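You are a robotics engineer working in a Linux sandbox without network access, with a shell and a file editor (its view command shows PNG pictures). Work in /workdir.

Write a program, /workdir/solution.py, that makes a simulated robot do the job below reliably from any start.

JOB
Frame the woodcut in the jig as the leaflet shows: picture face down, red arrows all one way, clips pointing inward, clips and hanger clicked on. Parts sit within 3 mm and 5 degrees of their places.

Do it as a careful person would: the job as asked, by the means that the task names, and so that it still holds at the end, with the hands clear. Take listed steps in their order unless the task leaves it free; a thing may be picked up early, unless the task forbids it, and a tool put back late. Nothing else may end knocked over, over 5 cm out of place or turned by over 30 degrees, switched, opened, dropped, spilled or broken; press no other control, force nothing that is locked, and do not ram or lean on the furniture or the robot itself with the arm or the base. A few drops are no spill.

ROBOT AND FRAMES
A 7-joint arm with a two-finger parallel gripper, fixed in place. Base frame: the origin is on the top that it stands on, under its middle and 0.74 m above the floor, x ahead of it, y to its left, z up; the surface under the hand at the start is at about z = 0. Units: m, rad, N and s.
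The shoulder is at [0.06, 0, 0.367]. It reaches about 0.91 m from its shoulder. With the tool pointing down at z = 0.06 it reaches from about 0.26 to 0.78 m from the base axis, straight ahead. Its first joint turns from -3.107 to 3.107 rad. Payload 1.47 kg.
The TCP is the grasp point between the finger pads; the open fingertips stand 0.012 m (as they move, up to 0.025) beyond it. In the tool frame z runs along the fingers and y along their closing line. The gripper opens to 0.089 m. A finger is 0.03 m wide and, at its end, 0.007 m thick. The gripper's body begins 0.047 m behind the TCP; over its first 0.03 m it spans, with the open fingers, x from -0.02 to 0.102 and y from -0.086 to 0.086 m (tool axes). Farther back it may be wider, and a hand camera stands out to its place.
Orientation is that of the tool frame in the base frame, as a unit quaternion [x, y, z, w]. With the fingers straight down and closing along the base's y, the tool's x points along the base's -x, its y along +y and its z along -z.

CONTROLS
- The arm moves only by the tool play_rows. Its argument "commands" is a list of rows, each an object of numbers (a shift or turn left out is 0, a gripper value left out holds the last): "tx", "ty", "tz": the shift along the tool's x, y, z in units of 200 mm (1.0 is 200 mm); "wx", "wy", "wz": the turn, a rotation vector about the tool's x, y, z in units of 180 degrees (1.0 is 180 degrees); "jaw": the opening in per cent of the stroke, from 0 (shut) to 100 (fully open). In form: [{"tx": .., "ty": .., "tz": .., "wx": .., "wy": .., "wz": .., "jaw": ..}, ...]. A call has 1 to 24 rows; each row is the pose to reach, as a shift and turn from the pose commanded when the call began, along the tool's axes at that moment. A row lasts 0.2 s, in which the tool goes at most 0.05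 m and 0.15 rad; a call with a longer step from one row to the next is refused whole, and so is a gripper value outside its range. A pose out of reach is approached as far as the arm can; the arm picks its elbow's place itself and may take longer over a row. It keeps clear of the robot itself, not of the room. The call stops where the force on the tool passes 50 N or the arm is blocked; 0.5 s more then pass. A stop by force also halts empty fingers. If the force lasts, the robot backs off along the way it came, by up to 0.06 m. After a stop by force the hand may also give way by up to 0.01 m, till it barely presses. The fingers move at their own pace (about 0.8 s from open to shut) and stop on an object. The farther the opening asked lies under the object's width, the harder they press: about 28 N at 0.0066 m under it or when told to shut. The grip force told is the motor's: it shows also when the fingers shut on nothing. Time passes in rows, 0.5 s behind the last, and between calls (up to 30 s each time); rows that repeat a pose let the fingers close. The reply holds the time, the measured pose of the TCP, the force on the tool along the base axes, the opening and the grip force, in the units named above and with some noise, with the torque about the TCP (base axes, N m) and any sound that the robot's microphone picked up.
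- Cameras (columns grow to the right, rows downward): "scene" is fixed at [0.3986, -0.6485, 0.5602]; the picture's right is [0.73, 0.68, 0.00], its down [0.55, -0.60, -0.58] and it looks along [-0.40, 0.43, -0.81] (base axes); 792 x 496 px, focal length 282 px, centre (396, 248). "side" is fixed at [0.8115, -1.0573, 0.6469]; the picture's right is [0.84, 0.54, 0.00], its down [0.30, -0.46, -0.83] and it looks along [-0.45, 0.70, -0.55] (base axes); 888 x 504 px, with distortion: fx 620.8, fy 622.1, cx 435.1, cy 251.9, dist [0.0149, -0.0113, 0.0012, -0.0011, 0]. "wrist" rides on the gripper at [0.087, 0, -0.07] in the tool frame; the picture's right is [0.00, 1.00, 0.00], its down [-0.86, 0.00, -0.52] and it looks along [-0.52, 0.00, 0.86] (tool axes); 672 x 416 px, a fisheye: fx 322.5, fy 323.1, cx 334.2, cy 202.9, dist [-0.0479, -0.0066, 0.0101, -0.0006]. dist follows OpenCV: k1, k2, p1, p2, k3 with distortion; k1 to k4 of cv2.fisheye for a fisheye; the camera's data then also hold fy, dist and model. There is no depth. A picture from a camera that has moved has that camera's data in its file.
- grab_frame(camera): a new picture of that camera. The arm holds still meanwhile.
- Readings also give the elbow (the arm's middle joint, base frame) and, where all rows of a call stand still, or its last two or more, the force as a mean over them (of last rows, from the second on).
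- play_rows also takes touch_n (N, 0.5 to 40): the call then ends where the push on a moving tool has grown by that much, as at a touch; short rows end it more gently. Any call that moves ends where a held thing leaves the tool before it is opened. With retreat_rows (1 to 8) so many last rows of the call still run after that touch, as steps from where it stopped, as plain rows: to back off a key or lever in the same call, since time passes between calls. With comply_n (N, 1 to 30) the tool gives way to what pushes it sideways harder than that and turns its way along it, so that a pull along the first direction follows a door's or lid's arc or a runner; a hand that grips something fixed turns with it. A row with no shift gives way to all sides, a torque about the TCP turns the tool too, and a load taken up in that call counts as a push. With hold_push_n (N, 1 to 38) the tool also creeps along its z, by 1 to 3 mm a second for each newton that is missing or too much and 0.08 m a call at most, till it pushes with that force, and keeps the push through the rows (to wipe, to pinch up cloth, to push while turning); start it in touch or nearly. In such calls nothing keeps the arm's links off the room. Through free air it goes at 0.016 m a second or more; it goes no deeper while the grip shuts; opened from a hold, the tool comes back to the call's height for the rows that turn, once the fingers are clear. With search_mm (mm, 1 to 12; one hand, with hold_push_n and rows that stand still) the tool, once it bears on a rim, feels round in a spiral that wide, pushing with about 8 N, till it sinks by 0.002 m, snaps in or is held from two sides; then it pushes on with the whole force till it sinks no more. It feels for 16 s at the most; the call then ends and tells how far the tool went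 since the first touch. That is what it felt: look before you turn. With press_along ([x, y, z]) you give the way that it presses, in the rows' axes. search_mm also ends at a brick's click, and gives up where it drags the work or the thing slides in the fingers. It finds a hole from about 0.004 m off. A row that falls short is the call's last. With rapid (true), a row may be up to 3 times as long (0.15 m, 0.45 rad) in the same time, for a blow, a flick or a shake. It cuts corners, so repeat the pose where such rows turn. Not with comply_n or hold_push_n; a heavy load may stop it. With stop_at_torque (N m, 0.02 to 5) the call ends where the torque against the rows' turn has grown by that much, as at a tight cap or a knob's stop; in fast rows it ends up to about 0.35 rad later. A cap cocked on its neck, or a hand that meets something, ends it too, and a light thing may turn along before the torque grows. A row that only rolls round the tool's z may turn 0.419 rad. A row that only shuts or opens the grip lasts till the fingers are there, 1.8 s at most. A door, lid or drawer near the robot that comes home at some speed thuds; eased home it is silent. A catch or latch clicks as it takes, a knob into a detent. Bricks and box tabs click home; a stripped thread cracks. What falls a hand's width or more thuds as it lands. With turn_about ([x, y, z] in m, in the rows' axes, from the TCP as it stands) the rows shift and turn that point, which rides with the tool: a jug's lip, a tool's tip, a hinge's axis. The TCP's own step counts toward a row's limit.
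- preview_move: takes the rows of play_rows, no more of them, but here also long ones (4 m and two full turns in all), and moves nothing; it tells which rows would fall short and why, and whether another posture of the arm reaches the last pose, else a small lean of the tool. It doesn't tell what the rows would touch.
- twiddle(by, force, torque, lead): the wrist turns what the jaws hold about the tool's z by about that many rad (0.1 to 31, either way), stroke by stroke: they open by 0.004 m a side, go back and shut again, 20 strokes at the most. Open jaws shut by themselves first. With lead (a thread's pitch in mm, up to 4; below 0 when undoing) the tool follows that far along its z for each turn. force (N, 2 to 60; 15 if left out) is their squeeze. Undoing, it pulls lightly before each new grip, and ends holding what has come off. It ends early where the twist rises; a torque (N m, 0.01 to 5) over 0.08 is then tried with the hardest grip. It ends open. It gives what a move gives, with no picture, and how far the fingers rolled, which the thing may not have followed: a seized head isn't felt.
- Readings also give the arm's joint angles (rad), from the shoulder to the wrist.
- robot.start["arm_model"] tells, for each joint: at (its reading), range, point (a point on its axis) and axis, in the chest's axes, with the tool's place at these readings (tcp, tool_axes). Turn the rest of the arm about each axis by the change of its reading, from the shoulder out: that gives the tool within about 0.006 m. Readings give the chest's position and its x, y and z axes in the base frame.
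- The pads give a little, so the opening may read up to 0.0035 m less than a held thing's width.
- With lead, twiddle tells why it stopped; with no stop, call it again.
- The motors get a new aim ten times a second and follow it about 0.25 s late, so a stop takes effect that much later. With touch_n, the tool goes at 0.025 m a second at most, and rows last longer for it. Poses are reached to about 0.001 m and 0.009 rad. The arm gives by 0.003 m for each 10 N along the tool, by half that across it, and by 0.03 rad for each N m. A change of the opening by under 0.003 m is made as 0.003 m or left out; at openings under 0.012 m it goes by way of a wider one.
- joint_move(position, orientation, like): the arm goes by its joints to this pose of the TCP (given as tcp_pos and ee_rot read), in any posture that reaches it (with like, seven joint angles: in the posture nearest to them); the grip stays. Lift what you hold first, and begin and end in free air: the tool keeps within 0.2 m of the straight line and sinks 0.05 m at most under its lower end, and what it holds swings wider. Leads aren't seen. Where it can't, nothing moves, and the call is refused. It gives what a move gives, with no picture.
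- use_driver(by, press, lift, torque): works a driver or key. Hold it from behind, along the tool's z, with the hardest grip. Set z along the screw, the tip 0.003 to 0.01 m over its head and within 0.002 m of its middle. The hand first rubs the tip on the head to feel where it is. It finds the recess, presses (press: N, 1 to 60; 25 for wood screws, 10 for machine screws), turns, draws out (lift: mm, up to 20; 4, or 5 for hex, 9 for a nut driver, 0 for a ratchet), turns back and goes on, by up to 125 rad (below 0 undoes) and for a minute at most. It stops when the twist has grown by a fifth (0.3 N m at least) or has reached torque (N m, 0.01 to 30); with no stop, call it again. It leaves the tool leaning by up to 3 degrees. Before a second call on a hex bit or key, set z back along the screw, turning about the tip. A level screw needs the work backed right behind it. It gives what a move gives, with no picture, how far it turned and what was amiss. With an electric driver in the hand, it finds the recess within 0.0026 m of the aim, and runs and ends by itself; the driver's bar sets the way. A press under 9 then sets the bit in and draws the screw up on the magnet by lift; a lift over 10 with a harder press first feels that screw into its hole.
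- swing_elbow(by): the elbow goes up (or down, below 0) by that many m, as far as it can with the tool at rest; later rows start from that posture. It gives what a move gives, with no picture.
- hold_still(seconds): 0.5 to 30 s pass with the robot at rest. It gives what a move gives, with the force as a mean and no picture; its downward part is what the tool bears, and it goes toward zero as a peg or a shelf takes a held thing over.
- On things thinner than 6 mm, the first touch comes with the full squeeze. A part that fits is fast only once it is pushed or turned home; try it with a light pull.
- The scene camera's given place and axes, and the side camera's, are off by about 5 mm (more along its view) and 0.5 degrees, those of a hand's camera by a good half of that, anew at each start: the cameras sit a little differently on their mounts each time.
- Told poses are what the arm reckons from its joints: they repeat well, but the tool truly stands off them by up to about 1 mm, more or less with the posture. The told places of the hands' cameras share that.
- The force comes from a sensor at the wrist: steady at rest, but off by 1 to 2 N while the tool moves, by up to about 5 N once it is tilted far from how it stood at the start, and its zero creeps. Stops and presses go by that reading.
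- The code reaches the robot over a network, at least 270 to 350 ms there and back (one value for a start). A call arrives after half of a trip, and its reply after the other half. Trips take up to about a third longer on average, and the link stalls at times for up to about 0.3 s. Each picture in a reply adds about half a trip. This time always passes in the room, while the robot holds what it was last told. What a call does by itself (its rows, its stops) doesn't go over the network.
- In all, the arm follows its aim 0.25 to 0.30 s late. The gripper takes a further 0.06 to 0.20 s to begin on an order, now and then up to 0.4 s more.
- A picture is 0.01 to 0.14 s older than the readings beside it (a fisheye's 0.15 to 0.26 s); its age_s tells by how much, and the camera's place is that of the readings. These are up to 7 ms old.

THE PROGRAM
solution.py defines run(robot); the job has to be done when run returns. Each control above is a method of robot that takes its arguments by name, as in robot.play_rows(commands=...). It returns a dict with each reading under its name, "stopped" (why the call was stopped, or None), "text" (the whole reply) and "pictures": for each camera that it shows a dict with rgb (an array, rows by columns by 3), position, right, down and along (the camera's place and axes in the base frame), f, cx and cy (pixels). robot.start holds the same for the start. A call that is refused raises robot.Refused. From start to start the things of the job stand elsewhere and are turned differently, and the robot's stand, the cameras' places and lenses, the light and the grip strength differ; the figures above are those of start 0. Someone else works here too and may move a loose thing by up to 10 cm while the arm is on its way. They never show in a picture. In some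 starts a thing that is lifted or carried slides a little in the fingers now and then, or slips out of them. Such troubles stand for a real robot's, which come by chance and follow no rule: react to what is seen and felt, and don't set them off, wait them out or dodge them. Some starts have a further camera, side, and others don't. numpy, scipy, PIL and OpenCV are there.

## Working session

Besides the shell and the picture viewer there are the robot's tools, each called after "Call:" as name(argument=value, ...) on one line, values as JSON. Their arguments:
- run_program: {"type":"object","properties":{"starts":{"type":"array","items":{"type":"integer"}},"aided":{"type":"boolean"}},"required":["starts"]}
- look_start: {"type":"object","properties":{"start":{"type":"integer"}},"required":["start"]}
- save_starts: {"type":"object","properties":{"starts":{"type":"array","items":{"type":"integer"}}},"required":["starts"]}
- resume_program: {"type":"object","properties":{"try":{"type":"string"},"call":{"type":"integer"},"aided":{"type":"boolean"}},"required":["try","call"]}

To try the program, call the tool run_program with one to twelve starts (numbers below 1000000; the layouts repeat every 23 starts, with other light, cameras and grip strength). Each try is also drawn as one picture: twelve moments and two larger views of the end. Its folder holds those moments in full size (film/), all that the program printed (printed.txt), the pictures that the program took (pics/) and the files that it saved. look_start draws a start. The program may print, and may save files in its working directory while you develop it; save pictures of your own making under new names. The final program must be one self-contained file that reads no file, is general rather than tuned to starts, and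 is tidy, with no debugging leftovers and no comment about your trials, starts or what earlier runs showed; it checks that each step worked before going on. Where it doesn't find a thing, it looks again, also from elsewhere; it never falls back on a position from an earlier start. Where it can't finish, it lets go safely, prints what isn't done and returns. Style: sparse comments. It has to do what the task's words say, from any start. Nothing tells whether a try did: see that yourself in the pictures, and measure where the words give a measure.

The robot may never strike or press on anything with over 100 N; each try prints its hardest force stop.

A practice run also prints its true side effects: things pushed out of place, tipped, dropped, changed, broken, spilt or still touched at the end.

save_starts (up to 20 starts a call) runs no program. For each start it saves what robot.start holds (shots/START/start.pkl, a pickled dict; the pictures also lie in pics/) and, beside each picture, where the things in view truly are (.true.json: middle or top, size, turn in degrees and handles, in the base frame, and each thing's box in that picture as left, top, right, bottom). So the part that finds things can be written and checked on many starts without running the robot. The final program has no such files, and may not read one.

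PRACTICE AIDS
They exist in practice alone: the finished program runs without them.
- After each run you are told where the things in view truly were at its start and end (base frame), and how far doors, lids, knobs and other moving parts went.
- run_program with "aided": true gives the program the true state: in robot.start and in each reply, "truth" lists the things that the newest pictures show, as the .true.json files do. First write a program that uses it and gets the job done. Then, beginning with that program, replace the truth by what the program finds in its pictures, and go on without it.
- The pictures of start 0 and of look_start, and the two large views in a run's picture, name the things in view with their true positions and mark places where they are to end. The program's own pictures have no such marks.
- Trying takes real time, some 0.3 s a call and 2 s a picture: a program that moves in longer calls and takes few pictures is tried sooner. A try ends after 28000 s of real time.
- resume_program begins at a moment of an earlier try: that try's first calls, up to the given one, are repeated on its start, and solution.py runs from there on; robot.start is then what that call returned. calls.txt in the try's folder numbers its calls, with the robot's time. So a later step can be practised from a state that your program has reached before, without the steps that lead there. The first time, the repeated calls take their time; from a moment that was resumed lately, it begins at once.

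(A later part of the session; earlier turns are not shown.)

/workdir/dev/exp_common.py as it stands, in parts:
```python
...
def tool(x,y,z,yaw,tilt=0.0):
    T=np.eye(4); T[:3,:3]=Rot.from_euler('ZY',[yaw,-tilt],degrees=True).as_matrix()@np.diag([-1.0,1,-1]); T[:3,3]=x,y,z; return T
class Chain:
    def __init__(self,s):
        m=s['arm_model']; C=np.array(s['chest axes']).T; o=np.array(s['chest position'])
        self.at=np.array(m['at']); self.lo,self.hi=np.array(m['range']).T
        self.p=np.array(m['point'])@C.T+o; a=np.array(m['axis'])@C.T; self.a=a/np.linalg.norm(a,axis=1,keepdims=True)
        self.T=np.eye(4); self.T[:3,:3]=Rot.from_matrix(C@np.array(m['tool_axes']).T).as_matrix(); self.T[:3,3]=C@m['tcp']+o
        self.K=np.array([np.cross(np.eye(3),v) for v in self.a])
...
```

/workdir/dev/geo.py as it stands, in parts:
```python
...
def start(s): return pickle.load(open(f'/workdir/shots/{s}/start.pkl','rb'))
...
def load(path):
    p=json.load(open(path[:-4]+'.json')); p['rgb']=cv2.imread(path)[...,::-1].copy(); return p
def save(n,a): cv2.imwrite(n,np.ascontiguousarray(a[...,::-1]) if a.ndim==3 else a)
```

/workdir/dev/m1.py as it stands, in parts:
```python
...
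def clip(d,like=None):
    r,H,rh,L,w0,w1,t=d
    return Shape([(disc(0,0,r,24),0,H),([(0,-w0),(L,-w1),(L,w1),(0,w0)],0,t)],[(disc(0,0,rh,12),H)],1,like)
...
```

```bash
cd /workdir; ls start0 start0/pics; cat shots/0/pics/000_scene.true.json | head -c 5000; echo; cat dev/m2.py dev/m3.py dev/m5.py; ls runs/003_start0 runs/003_start0/pics; cat runs/003_start0/printed.txt | tail -50
```

```text
start0:
pics

start0/pics:
000_scene.json
000_scene.png
000_side.json
000_side.png
000_wrist.json
000_wrist.png
{"time_s": 0.0, "things": [{"name": "long frame rail", "centre": [0.459, -0.29, 0.015], "size": [0.194, 0.028, 0.029], "yaw": 107.0, "tilt": 0, "foot_top_z": [0.0, 0.029], "box": [522, 277, 554, 364]}, {"name": "long frame rail", "centre": [0.468, -0.629, 0.015], "size": [0.194, 0.028, 0.029], "yaw": -115.0, "tilt": 0, "foot_top_z": [0.0, 0.029], "box": [376, 437, 489, 496]}, {"name": "short frame rail", "centre": [0.561, -0.071, 0.015], "size": [0.104, 0.028, 0.029], "yaw": -64.0, "tilt": 0, "foot_top_z": [0.0, 0.029], "box": [613, 253, 636, 297]}, {"name": "short frame rail", "centre": [0.395, 0.033, 0.015], "size": [0.104, 0.028, 0.029], "yaw": 93.0, "tilt": 0, "foot_top_z": [0.0, 0.029], "box": [562, 201, 587, 229]}, {"name": "dovetail key", "centre": [0.297, -0.044, 0.009], "size": [0.017, 0.01, 0.017], "yaw": -119.0, "tilt": 0, "foot_top_z": [0.0, 0.017], "box": [519, 206, 529, 214]}, {"name": "dovetail key", "centre": [0.179, -0.282, 0.009], "size": [0.017, 0.01, 0.017], "yaw": 110.0, "tilt": 0, "foot_top_z": [0.0, 0.017], "box": [429, 233, 435, 243]}, {"name": "dovetail key", "centre": [0.61, -0.269, 0.009], "size": [0.017, 0.01, 0.017], "yaw": 162.0, "tilt": 0, "foot_top_z": [0.0, 0.017], "box": [610, 354, 626, 367]}, {"name": "dovetail key", "centre": [0.369, -0.121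, 0.009], "size": [0.017, 0.01, 0.017], "yaw": 93.0, "tilt": 0, "foot_top_z": [0.0, 0.017], "box": [531, 237, 540, 247]}, {"name": "acrylic pane", "centre": [0.345, -0.649, 0.014], "size": [0.148, 0.058, 0.003], "yaw": 87.0, "tilt": 0, "foot_top_z": [0.012, 0.015], "box": [323, 376, 415, 479]}, {"name": "window mount", "centre": [0.255, -0.645, 0.013], "size": [0.148, 0.058, 0.002], "yaw": 87.0, "tilt": 0, "foot_top_z": [0.012, 0.015], "box": [291, 339, 379, 428]}, {"name": "woodcut card", "centre": [0.165, -0.641, 0.013], "size": [0.148, 0.058, 0.002], "yaw": 87.0, "tilt": 0, "foot_top_z": [0.012, 0.015], "box": [264, 307, 348, 385]}, {"name": "backing board", "centre": [0.231, -0.147, 0.017], "size": [0.148, 0.058, 0.01], "yaw": 98.0, "tilt": 0, "foot_top_z": [0.012, 0.022], "box": [458, 196, 503, 242]}, {"name": "frame clip", "centre": [0.392, -0.057, 0.006], "size": [0.013, 0.026, 0.011], "yaw": -169.0, "tilt": 0, "foot_top_z": [0.0, 0.011], "box": [552, 228, 560, 238]}, {"name": "frame clip", "centre": [0.565, -0.196, 0.006], "size": [0.013, 0.026, 0.011], "yaw": -88.0, "tilt": 0, "foot_top_z": [0.0, 0.011], "box": [598, 312, 612, 324]}, {"name": "frame clip", "centre": [0.201, -0.456, 0.006], "size": [0.013, 0.026, 0.011], "yaw": -141.0, "tilt": 0, "foot_top_z": [0.0, 0.011], "box": [386, 285, 392, 298]}, {"name": "frame clip", "centre": [0.367, -0.202, 0.006], "size": [0.013, 0.026, 0.011], "yaw": 107.0, "tilt": 0, "foot_top_z": [0.0, 0.011], "box": [511, 261, 524, 268]}]}
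from m1 import *
X=np.load('x003.npy'); M=screw(X[:6])
def run(name,fn,d0,p0,idx,sig=1.0,sep=False):
    n=len(idx)
    x0=np.r_[p0[0],p0[1],0,np.radians(p0[2]),np.zeros(2*n),d0]
    def item(v,k): return (v,lambda x,like:(fn(x[4+2*n:],like),inv(v.told@M)@pose(x[0]+x[4+2*k],x[1]+x[5+2*k],x[2],x[3])))
    its=[item(V[i],k) for k,i in enumerate(idx)]
    x,sd=devfit(its,x0,np.r_[.003,.003,0,.05,np.ones(2*n)*.0005,np.zeros(len(d0))],reaches=(6,5,4,3))
    x,sd=devfit(its,x,np.r_[.003,.003,0.001,.05,np.ones(2*n)*.0005,np.ones(len(d0))*sig],reaches=(4,3,3,2,2,1.5),verbose=True)
    print(name,x[:3]*1000,np.degrees(x[3]),x[4:4+2*n]*1000); print('   ',x[4+2*n:]); print('   ',sd[4+2*n:])
    return [overlay(v,*f(x,None),size=(600,330)) for v,f in its]
o=[]
c=np.array([.459,-.29])-0.003*np.array([np.cos(np.radians(197)),np.sin(np.radians(197))])
o+=run('long',rail,[97,22,6,22,10,8,11,3,5,8.5,2,0,7],(*c,107),[14,15,13])[:2]
c=np.array([.561,-.071])-0.003*np.array([np.cos(np.radians(26)),np.sin(np.radians(26))])
o+=run('short',rail,[52,22,6,22,10,8,11,3,5,8.5,2,0,7],(*c,-64),[17,18,16])[:2]
c=np.array([.527,-.063])-0.003*np.array([np.cos(np.radians(28)),np.sin(np.radians(28))])
o+=run('short',rail,[52,22,6,22,10,8,11,3,5,8.5,2,0,7],(*c,-62),[19,20])[:2]
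o+=run('key',key,[8.5,3,5,17],(.61,-.269,162),[23,22,21,17,18,20])[:2]
o+=run('clip',clip,[6.5,11,2.3,19.5,4.2,3,2.5],(.565-.0065,-.196,2),[21,22,17,18,19,23])[:2]
o+=run('back',back,[74,29,12,15,16,10,2,7,-50,7,18,5.5],(.231,-.147,98),[25,24,0])[:2]
geo.save('../v/a.png',np.vstack([np.hstack(o[k:k+3]) for k in range(0,12,3)]))
exec(open('m2.py').read().split("o=[]")[0])
o=[]
o+=run('long',rail,[97,22,6,22,10,8,14,3.3,5.3,8.9,1.8,0.5,7],(.461,-.288,107),[14,15,13])[:2]
o+=run('short',rail,[52,22,6,22,10,8,14,3.3,5.3,8.9,1.8,0.5,7],(.5576,-.0713,-64),[17,18,16])[:2]
def hanger(d,like=None):
    L,W,h,hx,r,b,H,t0,t1=d
    n=5; xs=np.linspace(b,-b,2*n+1)
    br=[(-b,W),(b,W)]+[(x,-(t1 if k%2 else t0)) for k,x in enumerate(xs)]
    return Shape([(box(b,L,-W,W),0,h),(box(-L,-b,-W,W),0,h),(br,h,H)],[(disc(hx,0,r,12),h),(disc(-hx,0,r,12),h)],1,like)
a=geo.ortho({**V[8].pic},0.16,-0.42,0.07,0.07,z=0.004,res=0.0001)
p=[geo.tri([(dict(v.pic,position=(v.told@M)[:3,3],right=(v.told@M)[:3,0],down=(v.told@M)[:3,1],along=(v.told@M)[:3,2]),uv) for v,uv in zip((V[8],V[9]),q)]) for q in ([(250.3,206.8),(292,111.5)],[(317.2,201),(325,180)])]
print(p,np.linalg.norm(p[0]-p[1])); c=(p[0]+p[1])/2; d=p[0]-p[1]
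o+=run('hanger',hanger,[22,5,5,16,2.3,11.5,7,3.5,5.5],(c[0],c[1],np.degrees(np.arctan2(d[1],d[0]))+180),[8,9,0,10])[:2]
geo.save('../v/a.png',np.vstack([np.hstack(o[k:k+3]) for k in range(0,6,3)]))
from m1 import *
import pickle,re
txt=open('../runs/003_start0/printed.txt').read()
tc=[np.array(eval(m)) for m in re.findall(r'^\w+ \[[^\]]*\] [\d.]+ (\[[^\]]*\])',txt,re.M)]
print(len(tc),len(V))
L=pickle.load(open('../runs/004_start0/log.pkl','rb'))
W=[View(l[2]) for l in L if l[0] not in('side','scene')]
for v in W: v.valid=valid
tw=[np.array(l[1]['tcp_pos']) for l in L]
X=np.load('x004.npy')
c=np.mean([apply(inv(v.told),t) for v,t in zip(W[2:12],tw[2:12])],0); print(c*1000)
for v,t in zip(V,tc): print((apply(v.told,c)-t)*1000,end=' ')
print()
for mode in (0,1):
    if mode:
        for v,t in list(zip(V,tc))+list(zip(W,tw)): v.told[:3,3]+=t-apply(v.told,c)
    J=jig(X[10:])
    def item(v): return (v,lambda x,like:(J,inv(v.told@screw(x[:6]))@pose(*x[6:10])))
    x,sd=devfit([item(v) for v in W[:12]],X[:10],np.r_[[.003]*3,[.006]*3,.005,.005,.001,.02],reaches=(6,4,3,2,2,1.5))
    print(x*1000); M=screw(x[:6])
    for name,S,p0,idx in [('jig',J,x[6:10],(0,1,8,9,10,13,14,24,25)),('key',key([8.4,2.85,4.9,17]),(.61,-.269,0,np.radians(162)),[23,22,21,17,18,20]),('clip',clip([6.5,11,2.4,19,5.3,2.9,2.3]),(.5585,-.196,0,.03),[21,22,17,18,19,23])]:
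        o=[]
        for i in idx:
            v=V[i]; y,sd=devfit([(v,lambda y,like:(S,inv(v.told@M)@pose(*y)))],p0,[.002,.002,0.002*(name=='jig'),.03],reaches=(6,4,3,2,1.5)); o.append(y*1000)
        print(name,np.mean(o,0),np.std(o,0))
runs/003_start0:
calls.txt
film
film.png
pics
printed.txt
solution.py

runs/003_start0/pics:
000_scene.json
000_scene.png
000_side.json
000_side.png
000_wrist.json
000_wrist.png
003_wrist.json
003_wrist.png
006_wrist.json
006_wrist.png
008_wrist.json
008_wrist.png
010_wrist.json
010_wrist.png
013_wrist.json
013_wrist.png
016_wrist.json
016_wrist.png
018_wrist.json
018_wrist.png
020_wrist.json
020_wrist.png
023_wrist.json
023_wrist.png
025_wrist.json
025_wrist.png
027_wrist.json
027_wrist.png
030_wrist.json
030_wrist.png
032_wrist.json
032_wrist.png
035_wrist.json
035_wrist.png
037_wrist.json
037_wrist.png
039_wrist.json
039_wrist.png
042_wrist.json
042_wrist.png
044_wrist.json
044_wrist.png
046_wrist.json
046_wrist.png
049_wrist.json
049_wrist.png
052_wrist.json
052_wrist.png
055_wrist.json
055_wrist.png
057_wrist.json
057_wrist.png
061_wrist.json
061_wrist.png
063_wrist.json
063_wrist.png
066_wrist.json
066_wrist.png
tcp_pos: [0.5061, -0.1292, 0.2418]
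ee_rot: [0.0, 1.0, 0.0, 0.0]
contact_force: [-0.2, 0.1, 0.0]
ft_torque: [-0.01, -0.04, 0.01]
opening: 0.0887
grip_force: 0.2
joint angles: [0.307, 0.108, -0.6, 2.192, 0.082, 0.86, 2.8]
elbow: [0.14, -0.0059, 0.654]
joints allow a turn about the tool's z of: [0.175, -5.76]
chest position: [-0.0, -0.0001, 0.367]
chest axes: [[1.0, 0.0, 0.0], [0.0, 1.0, 0.0], [0.0, 0.0, 1.0]]
jig [ 0.31  -0.399  0.158] 3.3 [0.3108, -0.3992, 0.1577] [-0.044, 1.278, -1.478, 1.805, 1.218, 1.756, 2.897] None 0.65 0.85
dict_keys(['stopped', 'text', 't', 'tcp_pos', 'ee_rot', 'contact_force', 'ft_torque', 'opening', 'grip_force', 'joint angles', 'elbow', 'chest position', 'chest axes', 'truth', 'pictures']) t: 3.3
tcp_pos: [0.3108, -0.3992, 0.1577]
ee_rot: [0.696, 0.696, 0.123, -0.123]
contact_force: [0.2, 0.3, 0.2]
ft_torque: [-0.03, 0.01, 0.01]
opening: 0.0887
grip_force: 0.2
joint angles: [-0.044, 1.278, -1.478, 1.805, 1.218, 1.756, 2.897]
elbow: [0.3391, -0.0648, 0.4469]
chest position: [-0.0, -0.0001, 0.367]
chest axes: [[1.0, -0.0001, 0.0], [0.0001, 1.0, 0.0], [0.0, 0.0, 1.0]]
dict_keys(['stopped', 'text', 'taken', 'truth', 'pictures']) taken
jig2 [ 0.296 -0.393  0.128] 8.8 [0.2954, -0.3929, 0.1287] [-0.639, 0.874, -0.88, 1.864, -1.916, -1.084, 0.794] None 1.29 0.98
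leaf [ 0.015 -0.5    0.24 ] 11.2 [0.0148, -0.4996, 0.2404] [-0.895, 1.056, -1.244, 1.34, -2.463, -1.243, 1.101] None 0.56 0.93
leaf [ 0.015 -0.385  0.24 ] 13.5 [0.0149, -0.384, 0.2405] [-0.483, 0.813, -1.426, 1.96, -2.576, -0.997, 1.012] None 0.5 0.75
leaf [ 0.015 -0.27   0.24 ] 15.7 [0.0154, -0.2699, 0.2403] [-0.002, 0.717, -1.799, 2.403, -2.662, -0.874, 0.986] None 0.51 0.85
leaf [ 0.085 -0.5    0.14 ] 19.7 [0.0855, -0.499, 0.1406] [-1.454, 0.431, 0.052, 2.059, -0.536, 0.78, -1.016] None 1.03 0.87
leaf [ 0.085 -0.385  0.14 ] 21.9 [0.085, -0.3844, 0.1407] [-1.408, 0.145, 0.033, 2.484, -0.592, 0.66, -0.895] None 0.44 0.74
leaf [ 0.085 -0.27   0.14 ] 24.1 [0.0851, -0.2695, 0.1397] [-1.258, -0.166, -0.047, 2.857, -0.613, 0.63, -0.789] None 0.47 0.78
hanger [ 0.14  -0.444  0.054] 26.8 [0.1396, -0.4449, 0.0535] [-2.061, 0.618, 0.541, 2.267, -0.127, 0.387, -1.651] None 0.61 0.86
hanger [ 0.158 -0.466  0.044] 29.2 [0.1584, -0.4662, 0.044] [-2.14, 0.93, 0.801, 1.897, -0.709, 0.934, -2.347] None 0.57 0.72
up [ 0.2   -0.457  0.144] 31.2 [0.1995, -0.4566, 0.1438] [-2.278, 0.614, 1.035, 2.164, -0.77, 0.794, -2.309] None 0.54 0.87
card [ 0.18  -0.619  0.088] 33.9 [0.1799, -0.6186, 0.0882] [-1.911, 1.033, 0.738, 1.447, -0.775, 0.969, -2.536] None 0.55 0.87
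pane [ 0.32  -0.619  0.088] 36.0 [0.3203, -0.618, 0.0878] [-1.606, 1.161, 0.735, 1.176, -0.771, 1.079, -2.396] None 0.45 0.76
up [ 0.409 -0.313  0.144] 42.3 [0.4089, -0.3124, 0.1439] [0.042, 0.419, -0.771, 2.232, 0.487, 0.654, 1.765] None 1.45 0.97
rail [ 0.49  -0.28   0.069] 44.5 [0.4901, -0.2807, 0.0696] [0.017, 0.876, -0.567, 1.703, 0.161, 0.993, 2.288] None 0.47 0.82
rail [ 0.458 -0.29   0.079] 46.9 [0.4576, -0.2904, 0.0787] [-0.45, 0.51, -0.18, 2.204, 0.621, 0.391, 1.669] None 0.6 0.79
up [ 0.521 -0.089  0.144] 49.5 [0.5217, -0.0885, 0.1438] [0.164, 0.323, -0.349, 2.241, 0.185, 0.602, 2.367] None 0.59 0.97
short [ 0.59  -0.057  0.052] 51.9 [0.5907, -0.057, 0.0519] [0.463, 0.993, -0.642, 1.576, 0.426, 1.066, 2.395] None 0.58 0.76
short [ 0.566 -0.069  0.071] 54.3 [0.5654, -0.0683, 0.0717] [0.349, 0.62, -0.463, 2.133, 0.916, 0.436, 1.833] None 0.49 0.77
short [ 0.558 -0.065  0.079] 59.5 [0.558, -0.0655, 0.0783] [-0.555, 0.585, 0.457, 2.142, -1.038, 0.539, -1.281] None 1.21 0.87
short [ 0.562 -0.07   0.079] 62.1 [0.5625, -0.0699, 0.0787] [-0.161, 0.623, 0.056, 1.925, -0.187, 0.752, -0.414] None 0.59 0.82
clip [ 0.565 -0.226  0.047] 65.2 [0.5651, -0.227, 0.0471] [-1.326, 1.269, 1.042, 1.609, -0.841, 1.052, -1.655] None 0.79 0.92
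clip [ 0.565 -0.195  0.064] 67.5 [0.5646, -0.1946, 0.0635] [-0.761, 0.724, 0.447, 1.934, -0.833, 0.632, -1.283] None 0.48 0.78
key refused it found no way there; nothing moved
key [ 0.609 -0.269  0.068] 71.1 [0.6091, -0.2691, 0.0684] [-1.333, 1.243, 1.098, 1.691, -1.37, 0.932, -2.569] None 0.68 0.94
up [ 0.307 -0.108  0.144] 74.4 [0.3069, -0.1074, 0.1434] [-0.077, -0.283, -0.4, 2.946, -0.239, 0.473, -1.639] None 0.79 0.8
back [ 0.21  -0.15   0.079] 77.7 [0.21, -0.1494, 0.0784] [-0.421, 0.361, -0.965, 3.028, -1.374, -0.571, -0.141] None 0.77 0.93
```

View /workdir/start0/pics/000_side.png

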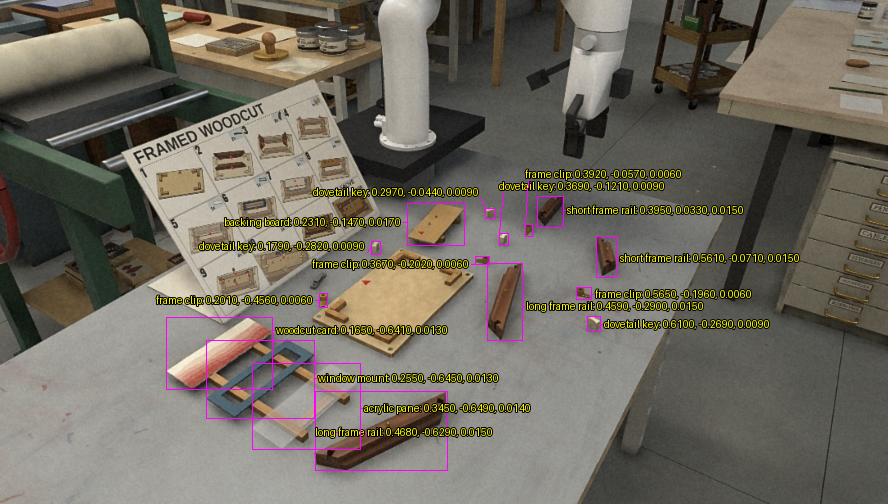

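View /workdir/start0/pics/000_scene.png

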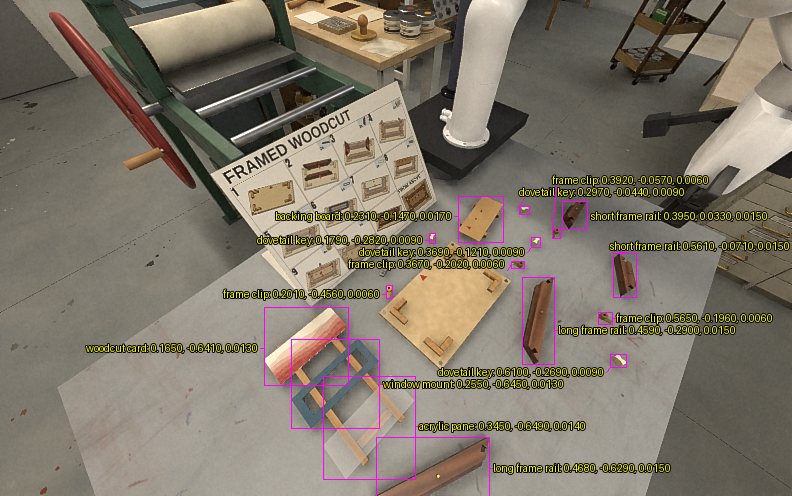

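```bash
cd /workdir/dev; cat > t1.py <<'E'
import pickle,numpy as np,cv2,geo
L=pickle.load(open('../runs/004_start0/log.pkl','rb'))
print([(l[0],l[1]['opening']) for l in L])
P=[l[2]['rgb'] for l in L if l[0].startswith('touch')]
geo.save('../v/a.png',np.vstack([np.hstack([P[0],P[2]]),np.hstack([P[4],P[6]])]))
E
python3 t1.py
```

```text
[('c', 0.0887), ('c', 0.0887), ('c', 0.0887), ('c', 0.0887), ('c', 0.0887), ('c', 0.0887), ('c', 0.0887), ('c', 0.0887), ('c', 0.0887), ('c', 0.0887), ('c', 0.0887), ('c', 0.0887), ('touch100', 0.0887), ('touch85', 0.076), ('touch70', 0.0619), ('touch50', 0.0439), ('touch28', 0.0248), ('touch14', 0.0121), ('touch0', 0.0), ('tilt', 0.0301), ('tilt', 0.0301), ('tilt', 0.0301), ('tilt', 0.0301), ('side', 0.0301), ('scene', 0.0301)]
```

View /workdir/v/a.png

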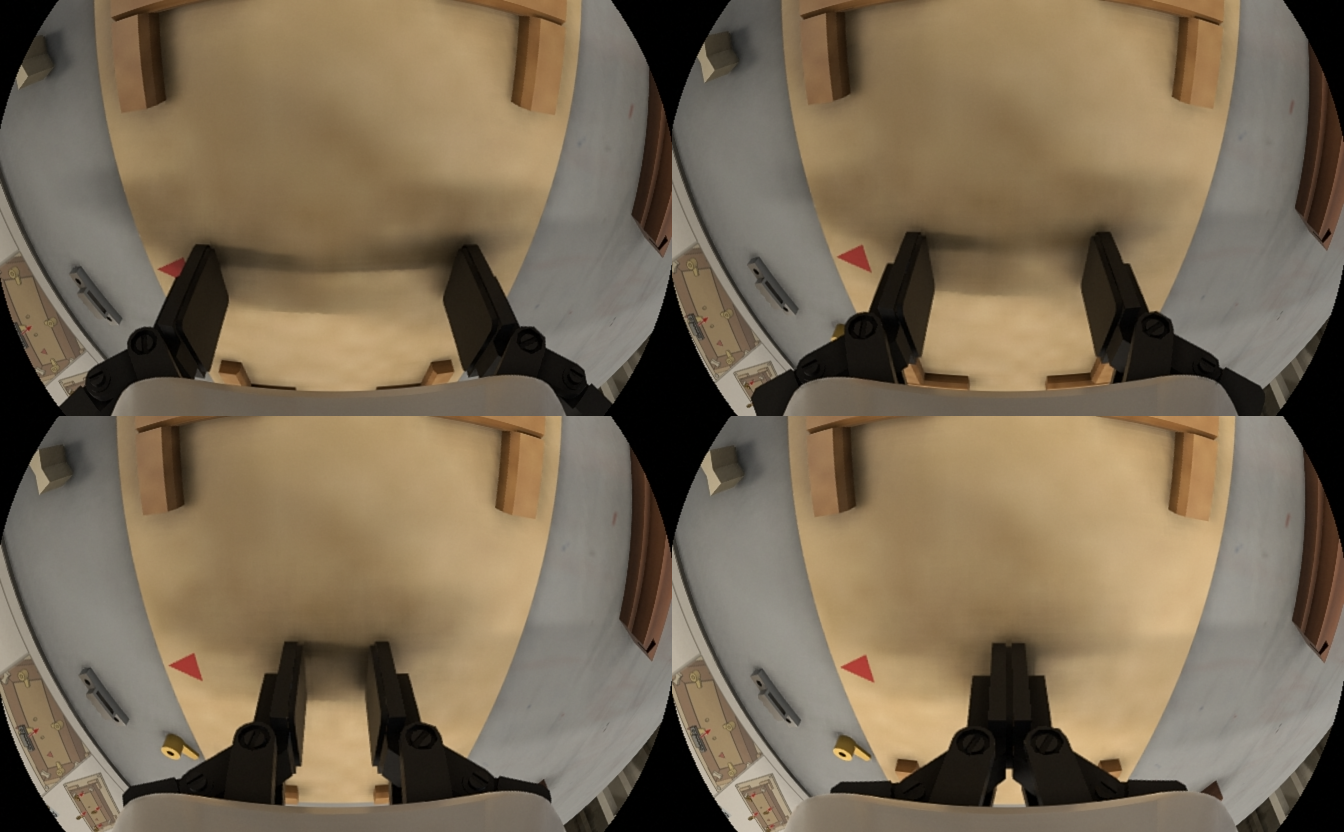

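```bash
mkdir -p /workdir/src; cd /workdir/src; cat > a_geometry.py <<'E'
"""Frames the woodcut in the jig, following the leaflet's steps."""
import cv2
import numpy as np
from numpy.linalg import inv, norm
from scipy import ndimage
from scipy.spatial.transform import Rotation

MM = 0.001
DEG = np.pi / 180


class Trouble(Exception):
    """A step can't be completed."""


# Geometry

def pose(x=0.0, y=0.0, z=0.0, yaw=0.0):
    c, s = np.cos(yaw), np.sin(yaw)
    return np.array([[c, -s, 0, x], [s, c, 0, y], [0, 0, 1, z], [0, 0, 0, 1.0]])


def shift(x=0.0, y=0.0, z=0.0, yaw=0.0):
    """A pose given in millimetres and degrees."""
    return pose(x * MM, y * MM, z * MM, yaw * DEG)


def screw(v):
    T = np.eye(4)
    T[:3, :3] = cv2.Rodrigues(np.array(v[3:], float))[0]
    T[:3, 3] = v[:3]
    return T


def unscrew(T):
    return np.r_[T[:3, 3], Rotation.from_matrix(T[:3, :3]).as_rotvec()]


def roll(degrees):
    return screw([0, 0, 0, degrees * DEG, 0, 0])


def pitch(degrees):
    return screw([0, 0, 0, 0, degrees * DEG, 0])


def hand(tilt=0.0):
    """Fingers down and closing along y, the camera on the -x side; a tilt leans the tips toward +x."""
    return pitch(180 - tilt)


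def lifted(T, mm):
    return shift(z=mm) @ T


def apply(T, points):
    return np.asarray(points, float) @ T[:3, :3].T + T[:3, 3]


def heading(T):
    return np.arctan2(-T[0, 1], T[1, 1])


def wrap(angle, period=2 * np.pi):
    return (angle + period / 2) % period - period / 2


def apart(A, B):
    return norm(A[:2, 3] - B[:2, 3])


def between(A, B, step, turn=0.13):
    """Poses on the straight way from A to B."""
    d = unscrew(inv(A) @ B)
    n = int(max(norm(d[:3]) / step, norm(d[3:]) / turn)) + 1
    return [A @ screw(d * (k + 1) / n) for k in range(n)]


def box(x0, x1, y0, y1):
    return np.array([(x0, y0), (x1, y0), (x1, y1), (x0, y1)], float)


def disc(x, y, r, n=18):
    a = np.arange(n) * 2 * np.pi / n
    return np.c_[x + r * np.cos(a), y + r * np.sin(a)]


def grid(*axes):
    return np.stack(np.meshgrid(*axes, indexing='ij'), -1).reshape(-1, len(axes))


def in_polygon(polygon, p):
    a, b = polygon, np.roll(polygon, -1, 0)
    x, y = p[..., 0, None], p[..., 1, None]
    left = x < a[:, 0] + (y - a[:, 1]) * (b[:, 0] - a[:, 0]) / (b[:, 1] - a[:, 1] + 1e-15)
    return (((a[:, 1] > y) != (b[:, 1] > y)) & left).sum(-1) % 2 == 1
E
cat > b_shapes.py <<'E'


# The parts

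class Shape:
    """A body of upright prisms (outline, bottom, top[, foot outline]; in mm) and printed marks."""

    def __init__(self, prisms, marks=(), step=2.0, seams=False):
        self.prisms = [(p[0] * MM, p[1] * MM, p[2] * MM) for p in prisms]
        self.corners = np.vstack([np.c_[o, np.full(len(o), z)] for o, *zs in self.prisms for z in zs])
        self.radius = norm(self.corners[:, :2], axis=1).max()
        lines, sides, plain = [], [], np.zeros(4)
        for outline, z0, z1, *foot in prisms:
            foot = foot[0] if foot else outline
            for k, a in enumerate(outline):
                n = (k + 1) % len(outline)
                u, v = outline[n] - a, a - outline[k - 1]
                u, v = u / norm(u), v / norm(v)
                lines += [((*a, z1), (*outline[n], z1)), ((*foot[k], z0), (*foot[n], z0)),
                          ((*foot[k], z0), (*a, z1))]
                sides += [plain, plain, np.r_[u, v] * (u @ v > 0.85)]
        for outline, z in marks:
            lines += [((*a, z), (*b, z)) for a, b in zip(outline, np.roll(outline, -1, 0))]
            sides += [np.full(4, np.nan)] * len(outline)
        lines = np.array(lines) * MM
        d = lines[:, 1] - lines[:, 0]
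        counts = np.maximum(1, norm(d, axis=1) // (step * MM)).astype(int)
        i = np.repeat(np.arange(len(lines)), counts)
        points = lines[i, 0] + d[i] * np.concatenate([(np.arange(k) + 0.5) / k for k in counts])[:, None]
        tangents, sides = (d / norm(d, axis=1)[:, None])[i], np.array(sides)[i]
        u = np.where(np.abs(tangents[:, 2:]) > 0.5, [1.0, 0, 0], [0, 0, 1.0])
        ring = disc(0, 0, 0.1 * MM, 32)[1::2] @ np.stack([u, np.cross(tangents, u)], 1)
        filled = self.contains(points[:, None] + ring).sum(1)
        keep = (filled < 16) & ((filled != 8) | np.any(sides != 0, 1) | seams)
        self.points, self.tangents, self.sides = points[keep], tangents[keep], np.nan_to_num(sides[keep])

    def contains(self, p):
        return np.any([(p[..., 2] > z0) & (p[..., 2] < z1) & in_polygon(o, p) for o, z0, z1 in self.prisms], 0)

    def hides(self, points, eye):
        d = eye - points
        points = points + d * (0.3 * MM / norm(d, axis=1))[:, None]
        hidden = np.zeros(len(points), bool)
        for outline, z0, z1 in self.prisms:
            near, far = np.sort(np.clip(([[z0], [z1]] - points[:, 2]) / (d[:, 2] + 1e-12), 0, 1), 0)
            k = np.flatnonzero((far > near) & ~hidden)
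            p, e = points[k, :2] + d[k, :2] * near[k, None], d[k, None, :2] * (far - near)[k, None, None]
            g, w = np.roll(outline, -1, 0) - outline, outline - p[:, None]
            det = e[..., 0] * g[:, 1] - e[..., 1] * g[:, 0] + 1e-18
            s = (w[..., 0] * g[:, 1] - w[..., 1] * g[:, 0]) / det
            t = (w[..., 0] * e[..., 1] - w[..., 1] * e[..., 0]) / det
            hidden[k] = ((s > 0) & (s < 1) & (t >= 0) & (t <= 1)).any(1) | in_polygon(outline, p)
        return hidden

    def seen_from(self, eye):
        d, s = eye - self.points, self.sides
        on_limb = (s[:, 0] * d[:, 1] - s[:, 1] * d[:, 0]) * (s[:, 2] * d[:, 1] - s[:, 3] * d[:, 0]) <= 0
        return on_limb & ~self.hides(self.points, eye)


def jig_shape():
    prisms = [(box(-124.5, 124.5, -79.5, 79.5), -9, 0)]
    marks = [(np.array([(-8, 61), (8, 61), (0, 77)]), 0)]
    for side in grid([1, -1], [1, -1]):
        prisms += [(box(99.3, 109.5, 24.5, 64.5) * side, 0, 9, box(97.5, 109.5, 24.5, 64.5) * side),
                   (box(69.5, 97.5, 54.3, 64.5) * side, 0, 9, box(69.5, 97.5, 52.5, 64.5) * side)]
        marks.append((disc(117, 72, 3.9, 12) * side, 0.2))
    return Shape(prisms, marks, 3, seams=True)


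def rail_shape(half):
    """The origin lies under the pin and y points into the frame."""
    def mirrored(points):
        return np.vstack([points, np.array(points)[::-1] * [-1, 1]])

    pocket = np.array([half - POCKET, POCKET - 11])
    along, into = np.array([-1, 1]) / 2 ** 0.5, np.array([-1, -1]) / 2 ** 0.5
    top = [(half, -11), pocket - 3.1 * along, pocket - 5.05 * along + 8.5 * into,
           pocket + 5.05 * along + 8.5 * into, pocket + 3.1 * along, (half - 22, 11)]
    return Shape([(mirrored([(half, -11), (half - 28, 17)]), 0, 9.5),
                  (mirrored([(half, -11), (half - 22, 11)]), 0, 5),
                  (mirrored(top), 5, 22), (disc(0, 0, 1.9, 12), 22, 29)], step=1.5)


def hanger_shape():
    teeth = [(x, -5.5 if k % 2 else -3.5) for k, x in enumerate(np.linspace(11.2, -11.2, 11))]
    bridge = np.array([(-11.2, 5), (11.2, 5)] + teeth)
    return Shape([(box(11.2, 22, -5, 5), 0, 5.5), (box(-22, -11.2, -5, 5), 0, 5.5), (bridge, 5.5, 9.5)],
                 [(disc(x, 0, 2.3, 12), 5.5) for x in (-16, 16)], 1)


POCKET = 13.45
SHEET = box(-74, 74, -29, 29)
JIG = jig_shape()
SHAPES = {
    'long rail': rail_shape(97),
    'short rail': rail_shape(52),
    'key': Shape([(np.array([(8.4, -4.9), (8.4, 4.9), (0, 2.85), (-8.4, 4.9), (-8.4, -4.9), (0, -2.85)]), 0, 17)],
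                 step=0.8),
    'pane': Shape([(SHEET, 0, 3)]),
    'mount': Shape([(SHEET, 0, 2.5)], [(box(-60, 60, -17, 17), 2.5)]),
    'card': Shape([(SHEET, 0, 2.5)]),
    'backing': Shape([(SHEET, 0, 3)] + [(disc(x, 8.2, 1.9, 12), 3, 10) for x in (-16, 16)],
                     [(np.array([(-56.5, 6), (-44.5, 6), (-50.5, 18)]), 3)], 1.5),
    'clip': Shape([(disc(0, 0, 6.5, 24), 0, 11), (np.array([(0, -5.3), (19, -2.9), (19, 2.9), (0, 5.3)]), 0, 2.3)],
                  [(disc(0, 0, 2.4, 12), 11)], 1),
    'hanger': hanger_shape(),
}
E
cat > c_vision.py <<'E'


# Pictures

def fingertip(opening):
    """How far the fingertips stand beyond the TCP, in mm, for an opening in mm."""
    return np.sqrt(51.3 ** 2 - (opening / 2 - 10) ** 2) - 25.7


class View:
    """A picture with its camera's lens and pose."""

    def __init__(self, picture, T=None):
        self.rgb = np.asarray(picture['rgb'], np.float32)
        self.f = np.array([picture['f'], picture.get('fy', picture['f'])])
        self.centre = np.array([picture['cx'], picture['cy']])
        self.lens = picture['dist'] if picture.get('model') == 'fisheye' else None
        self.valid = np.zeros(self.rgb.shape[:2], np.uint8)
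        self.valid[2:-2, 2:-2] = 1
        self.T = told_pose(picture) if T is None else T

    def bend(self, angle):
        return np.tan(angle) if self.lens is None else angle * np.polyval([*self.lens[::-1], 1], angle ** 2)

    def image_of(self, c):
        r = np.hypot(c[..., 0], c[..., 1]) + 1e-12
        angle = np.minimum(np.arctan2(r, c[..., 2]), 1.5)
        return c[..., :2] * (self.bend(angle) / r)[..., None] * self.f + self.centre

    def project(self, points):
        return self.image_of(apply(inv(self.T), points))

    def on_plane(self, uv, z):
        p = (np.asarray(uv, float) - self.centre) / self.f
        r = norm(p, axis=-1, keepdims=True) + 1e-12
        angles = np.linspace(0, 1.4, 1400)
        angle = np.interp(r, self.bend(angles), angles)
        ray = np.concatenate([p / r * np.sin(angle), np.cos(angle)], -1) @ self.T[:3, :3].T
        return self.T[:3, 3] + ray * (z - self.T[2, 3]) / np.minimum(ray[..., 2:], -0.05)

    def sample(self, uv, image=None):
        image = self.rgb if image is None else image
        uv = np.asarray(uv, np.float32)
        mode = cv2.INTER_CUBIC if image.dtype == np.float32 else cv2.INTER_NEAREST
        out = cv2.remap(image, uv.reshape(-1, uv.shape[-2], 2), None, mode)
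        return out.reshape(uv.shape[:-1] + image.shape[2:])

    def outline(self, points):
        return cv2.convexHull(np.round(self.project(points)).astype(np.int32))

    def mask_hand(self, tcp, opening):
        """Rules out the fingers, the gripper's body and the corners outside the lens."""
        y, z = opening / 2, fingertip(opening)
        blocks = [grid([-15, 15], [y, y + 7], [z - 45, z]), grid([-15, 15], [y, y + 12], [z - 45, z - 18]),
                  grid([-19, 19], [y, y + 21], [z - 60, z - 40]),
                  np.r_[grid([-19, 19], [y + 2, y + 38], [z - 62]), grid([-19, 19], [15, 50], [-47])]]
        hidden = (ndimage.maximum_filter(self.rgb.max(2), 5) < 5).astype(np.uint8)
        for block in blocks:
            for side in (1, -1):
                cv2.fillConvexPoly(hidden, self.outline(apply(tcp, block * [1, side, 1] * MM)), 1)
        hidden[int(self.project(apply(tcp, [0.021, 0, -0.046]))[1]) - 12:] = 1
        self.valid[cv2.dilate(hidden, np.ones((5, 5), np.uint8)) > 0] = 0


def told_pose(picture):
    T = np.eye(4)
    T[:3, :3] = Rotation.from_matrix(np.array([picture[k] for k in ('right', 'down', 'along')], float).T).as_matrix()
    T[:3, 3] = picture['position']
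    return T


def model_edges(view, shape, T, others=()):
    """The shape's visible edge points, with their places and normals in the picture.

    T leads from the shape to the camera; others are shapes that may hide it, posed likewise."""
    seen = shape.seen_from(inv(T)[:3, 3])
    points = apply(T, shape.points)
    for other, U in others:
        seen &= ~other.hides(apply(inv(U), points), inv(U)[:3, 3])
    uv = view.image_of(points[seen])
    along = view.image_of(points[seen] + 0.2 * MM * shape.tangents[seen] @ T[:3, :3].T) - uv
    return shape.points[seen], uv, along[:, ::-1] * [1, -1] / (norm(along, axis=1, keepdims=True) + 1e-12)


def find_edges(view, uv, normals, reach):
    """Offset and strength of the picture's edge along each normal, and whether it could be seen."""
    s = np.arange(-reach - 1, reach + 1.01, 0.5)
    line, along = uv[:, None] + s[:, None] * normals[:, None], normals[:, None, ::-1] * [1, -1]
    profile = sum(view.sample(line + k * along) for k in (-0.8, 0, 0.8)) / 3
    profile = 22 * np.sqrt(np.maximum(profile, 0) + 10)
    slope = norm(profile[:, 2:] - profile[:, :-2], axis=2) / np.sqrt(3)
    inner, s = slope[:, 1:-1], s[2:-2]
    peaks = (inner >= slope[:, :-2]) & (inner >= slope[:, 2:])
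    k = np.argmax(peaks * np.minimum(inner, 25) ** 0.7 * np.exp(-0.5 * (s / (0.6 * reach)) ** 2), 1)
    rows = np.arange(len(uv))
    a, b, c = slope[rows, k], slope[rows, k + 1], slope[rows, k + 2]
    clear = view.sample(line, view.valid).min(1) > 0
    offset = s[k] + np.clip(0.25 * (a - c) / np.minimum(a - 2 * b + c, -1e-6), -0.5, 0.5)
    return offset, b * peaks[rows, k] * clear, clear


def fit_edges(items, spread, reaches):
    """Finds the parameters that lay the shapes' edges on those of the pictures.

    Each item is (view, shape, parameters -> pose in the camera, hiding shapes). Also returns
    the share of the edge points that found a match, and the parameters' uncertainty."""
    spread = np.asarray(spread, float)
    x, free = np.zeros(len(spread)), np.flatnonzero(spread)
    nudges = np.diag(spread)[free] * 1e-3
    for reach in reaches:
        terms = []
        for view, shape, place, others in items:
            points, uv, normals = model_edges(view, shape, place(x), others)
            if len(uv):
                slopes = [((view.image_of(apply(place(x + d), points)) - uv) * normals).sum(1) for d in nudges]
                terms.append((1e3 * np.array(slopes).T, *find_edges(view, uv, normals, reach)))
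        if not terms:
            return x, 0.0, spread
        J, offsets, strength, clear = (np.concatenate(column) for column in zip(*terms))
        trust, step = np.clip((strength - 3) / 12, 0, 1), np.zeros(len(free))
        for scale in (0.5, 0.5, 0.3, 0.2, 0.2, 0.2, 0.2):
            w = 4 * trust / (1 + ((offsets - J @ step) / (reach * scale)) ** 2) ** 2
            H = J.T @ (J * w[:, None]) + np.eye(len(free))
            step = np.linalg.solve(H, J.T @ (w * offsets) - x[free] / spread[free])
        x[free] += step * spread[free]
    matched = (np.abs(offsets - J @ step) < 0.7) * np.minimum(2 * trust, 1)
    doubt = np.zeros(len(x))
    doubt[free] = np.sqrt(np.diag(inv(H))) * spread[free]
    return x, matched.sum() / max(clear.sum(), 0.25 * len(clear), 10), doubt


FLAT = (3 * MM, 3 * MM, 0, 0, 0, 5 * DEG)


def fit_pose(views, shape, T, spread=FLAT, reaches=(6, 4, 3, 2, 1.5), others=()):
    """Refines the pose of a shape in the base frame; returns it with the share of matched edges."""
    def item(view):
        camera = inv(view.T)
        return view, shape, lambda x: camera @ T @ screw(x), [(s, camera @ U) for s, U in others]

    x, match, _ = fit_edges([item(view) for view in views], spread, reaches)
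    return T @ screw(x), match
E
cat > d_arm.py <<'E'


# The arm

STROKE = 88.7


class Chain:
    """The arm's kinematics, for many postures at once."""

    def __init__(self, start):
        model, chest, origin = start['arm_model'], np.array(start['chest axes']).T, start['chest position']
        self.at = np.array(model['at'])
        self.low, self.high = (np.array(model['range']) + [0.1, -0.1]).T
        self.points = np.array(model['point']) @ chest.T + origin
        axes = np.array(model['axis']) @ chest.T
        self.axes = axes / norm(axes, axis=1, keepdims=True)
        self.cross = np.array([np.cross(np.eye(3), a) for a in self.axes])
        self.tool = np.eye(4)
        self.tool[:3, :3] = Rotation.from_matrix(chest @ np.array(model['tool_axes']).T).as_matrix()
        self.tool[:3, 3] = chest @ model['tcp'] + origin

    def forward(self, q):
        """The tool's pose, and a point on each joint's axis with its direction."""
        d = (np.asarray(q) - self.at)[..., None, None]
        R = np.eye(3) + np.sin(d) * self.cross + (1 - np.cos(d)) * (self.cross @ self.cross)
        G = np.zeros(R.shape[:-2] + (4, 4))
        G[..., :3, :3], G[..., :3, 3], G[..., 3, 3] = R, self.points - (R @ self.points[..., None])[..., 0], 1
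        for k in range(1, 7):
            G[..., k, :, :] = G[..., k - 1, :, :] @ G[..., k, :, :]
        points = (G[..., :3, :3] @ self.points[..., None])[..., 0] + G[..., :3, 3]
        return G[..., 6, :, :] @ self.tool, points, (G[..., :3, :3] @ self.axes[..., None])[..., 0]

    def solve(self, T, q, rounds=30):
        """Joint angles near q for the poses T, and by how much they miss."""
        q = np.array(q, float)
        for _ in range(rounds):
            E, points, axes = self.forward(q)
            turn = Rotation.from_matrix(T[..., :3, :3] @ E[..., :3, :3].swapaxes(-1, -2)).as_rotvec()
            miss = np.concatenate([T[..., :3, 3] - E[..., :3, 3], 0.3 * turn], -1)
            if np.abs(miss).max() < 1e-5:
                break
            ease = np.where((q <= self.low) | (q >= self.high), 0.01, 1) * [1, 1, 0.15, 1, 1, 1, 1]
            J = np.concatenate([np.cross(axes, E[..., None, :3, 3] - points), 0.3 * axes], -1) * ease[..., None]
            step = ease * (J @ np.linalg.solve(J.swapaxes(-1, -2) @ J + 1e-5 * np.eye(6), miss[..., None]))[..., 0]
            q = np.clip(q + step / np.maximum(1, np.abs(step).max(-1, keepdims=True) / 0.4), self.low, self.high)
        return q, norm(miss, axis=-1)

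    def postures(self, T):
        """The elbow-up postures that reach a pose, plainest first."""
        wrist = apply(T, [0, 0, -0.247]) - self.points[0]
        seeds = [[np.arctan2(wrist[1], wrist[0]), 0.5, 0, 2, 0, 0.65, spin] for spin in (-2, 0, 2)]
        q, miss = self.solve(np.tile(T, (3, 1, 1)), seeds)
        return sorted(q[miss < 3e-4], key=lambda a: abs(a[2]) + abs(a[4]))


class Arm:
    """Moves the hand and keeps track of the pose last commanded, which rows are counted from."""

    def __init__(self, robot):
        self.robot, self.state = robot, robot.start
        self.chain = Chain(robot.start)
        self.aim = self.tcp

    @property
    def tcp(self):
        T = pose(*self.state['tcp_pos'])
        T[:3, :3] = Rotation.from_quat(self.state['ee_rot']).as_matrix()
        return T

    @property
    def opening(self):
        return self.state['opening'] / MM

    @property
    def force(self):
        return np.array(self.state['contact_force'])

    def follow(self, path, opening=None, **options):
        """Goes through the poses; returns why it stopped early, if it did."""
        for first in range(0, len(path), 22):
            part = path[first:first + 22]
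            steps = [unscrew(inv(self.aim) @ T) / [0.2, 0.2, 0.2, np.pi, np.pi, np.pi] for T in part]
            rows = [dict(zip(('tx', 'ty', 'tz', 'wx', 'wy', 'wz'), step.tolist())) for step in steps]
            if opening is not None:
                rows[0]['jaw'] = float(np.clip(100 * opening / STROKE, 0, 100))
            self.state = self.robot.play_rows(commands=rows, **options)
            if 'hold_push_n' in options or 'comply_n' in options:
                self.aim = self.tcp @ pose(*(-self.force @ self.tcp[:3, :3] * [0.15, 0.15, 0.3] * MM))
            elif self.state['stopped']:
                way = [T for A, B in zip([self.aim] + part, part) for T in between(A, B, 0.2 * MM, 0.004)]
                self.aim = min(way, key=lambda T: norm(unscrew(inv(T) @ self.tcp) * [1, 1, 1, 0.1, 0.1, 0.1]))
            else:
                self.aim = part[-1]
            if self.state['stopped']:
                return self.state['stopped']
        return None

    def move(self, T, step=20, opening=None, **options):
        return self.follow(between(self.aim, T, step * MM), opening, **options)

    def jaws(self, opening):
        self.follow([self.aim], opening)

    def rest(self):
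        self.state = self.robot.hold_still(seconds=0.5)

    def swing(self, T, q):
        quaternion = Rotation.from_matrix(T[:3, :3]).as_quat()
        self.state = self.robot.joint_move(position=T[:3, 3].tolist(), orientation=quaternion.tolist(), like=q.tolist())
        self.aim = self.tcp if self.state['stopped'] else T
E
cat > ../dev/core.py <<'E'
import glob,os
for _f in sorted(glob.glob('/workdir/src/[a-z]_*.py')): exec(compile(open(_f).read(),_f,'exec'))
import pickle
np.set_printoptions(precision=2,suppress=True,linewidth=170)
def save(n,a): cv2.imwrite(n if '/' in n else '/workdir/v/'+n,np.ascontiguousarray(np.clip(a,0,255).astype(np.uint8)[...,::-1]) if a.ndim==3 else a)
def overlay(view, shape, T, size=(600,400), pad=14,others=()):
    _,uv,_=model_edges(view,shape,inv(view.T)@T,[(s,inv(view.T)@U) for s,U in others])
    h, w = view.rgb.shape[:2]
    lo = np.clip(uv.min(0) - pad, 0, [w - 20, h - 20]).astype(int); hi = np.clip(uv.max(0) + pad, 20, [w, h]).astype(int)
    scale = min(size[0] / (hi[0] - lo[0]), size[1] / (hi[1] - lo[1]))
    a = cv2.resize(view.rgb[lo[1]:hi[1], lo[0]:hi[0]], None, fx=scale, fy=scale, interpolation=cv2.INTER_CUBIC).clip(0, 255).astype(np.uint8)
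    for p in (uv - lo + 0.5) * scale - 0.5: cv2.circle(a, tuple(np.round(p * 16).astype(int).tolist()), 16, (0, 255, 0), -1, cv2.LINE_AA, 4)
    o = np.zeros((size[1], size[0], 3), np.uint8); a = a[:size[1], :size[0]]; o[:a.shape[0], :a.shape[1]] = a
    return o
def tile(L,n):
    L=list(L)
    while len(L)%n: L.append(L[0]*0)
    return np.vstack([np.hstack(L[k:k+n]) for k in range(0,len(L),n)])
def six(T):
    v=unscrew(T); return np.r_[v[:3]/MM,v[3:]/DEG]
def tcp_of(s):
    T=pose(*s['tcp_pos']); T[:3,:3]=Rotation.from_quat(s['ee_rot']).as_matrix(); return T
E
cd ../dev; cat > t1.py <<'E'
from core import *
L=pickle.load(open('../runs/004_start0/log.pkl','rb'))
s0=pickle.load(open('../shots/0/start.pkl','rb'))
M=inv(tcp_of(s0))@told_pose(s0['pictures']['wrist']); print(six(M))
W=[l for l in L if l[0] not in('side','scene')]
V=[View(l[2],tcp_of(l[1])@M) for l in W]
for v,l in zip(V,W): v.mask_hand(tcp_of(l[1]),l[1]['opening']/MM)
J=pose(.299,-.379,.009,np.pi/2)
import time; t=time.time()
x,m,d=fit_edges([(v,JIG,(lambda x,v=v:inv(v.T@screw(x[:6]))@J@screw(x[6:])),()) for v in V[:10]+V[19:21]],[.003]*3+[.006]*3+[.005,.005,.002,0.002,0.002,.02],(14,10,7,5,3,2,1.5))
print(x*1000,m,d*1000,time.time()-t)
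M=M@screw(x[:6]); print(six(M))
V=[View(l[2],tcp_of(l[1])@M) for l in W]
for v,l in zip(V,W): v.mask_hand(tcp_of(l[1]),l[1]['opening']/MM)
save('a.png',tile([V[k].rgb*1.3+(1-V[k].valid[...,None])*[0,0,90] for k in (12,14,16,18)],2))
E
python3 t1.py
```

```text
[ 87.66   1.   -70.08 -24.32 -24.38  87.65]
[-2.45  3.52 -1.03 -7.78  8.09 -6.15 -1.22 -1.21 -1.3  -1.91 -0.59  3.74] 0.7802948144849485 [0.05 0.07 0.08 0.19 0.22 0.31 0.02 0.01 0.09 0.33 0.25 0.29] 0.6397581100463867
[ 85.18  -1.46 -72.78 -24.92 -24.42  87.11]
```

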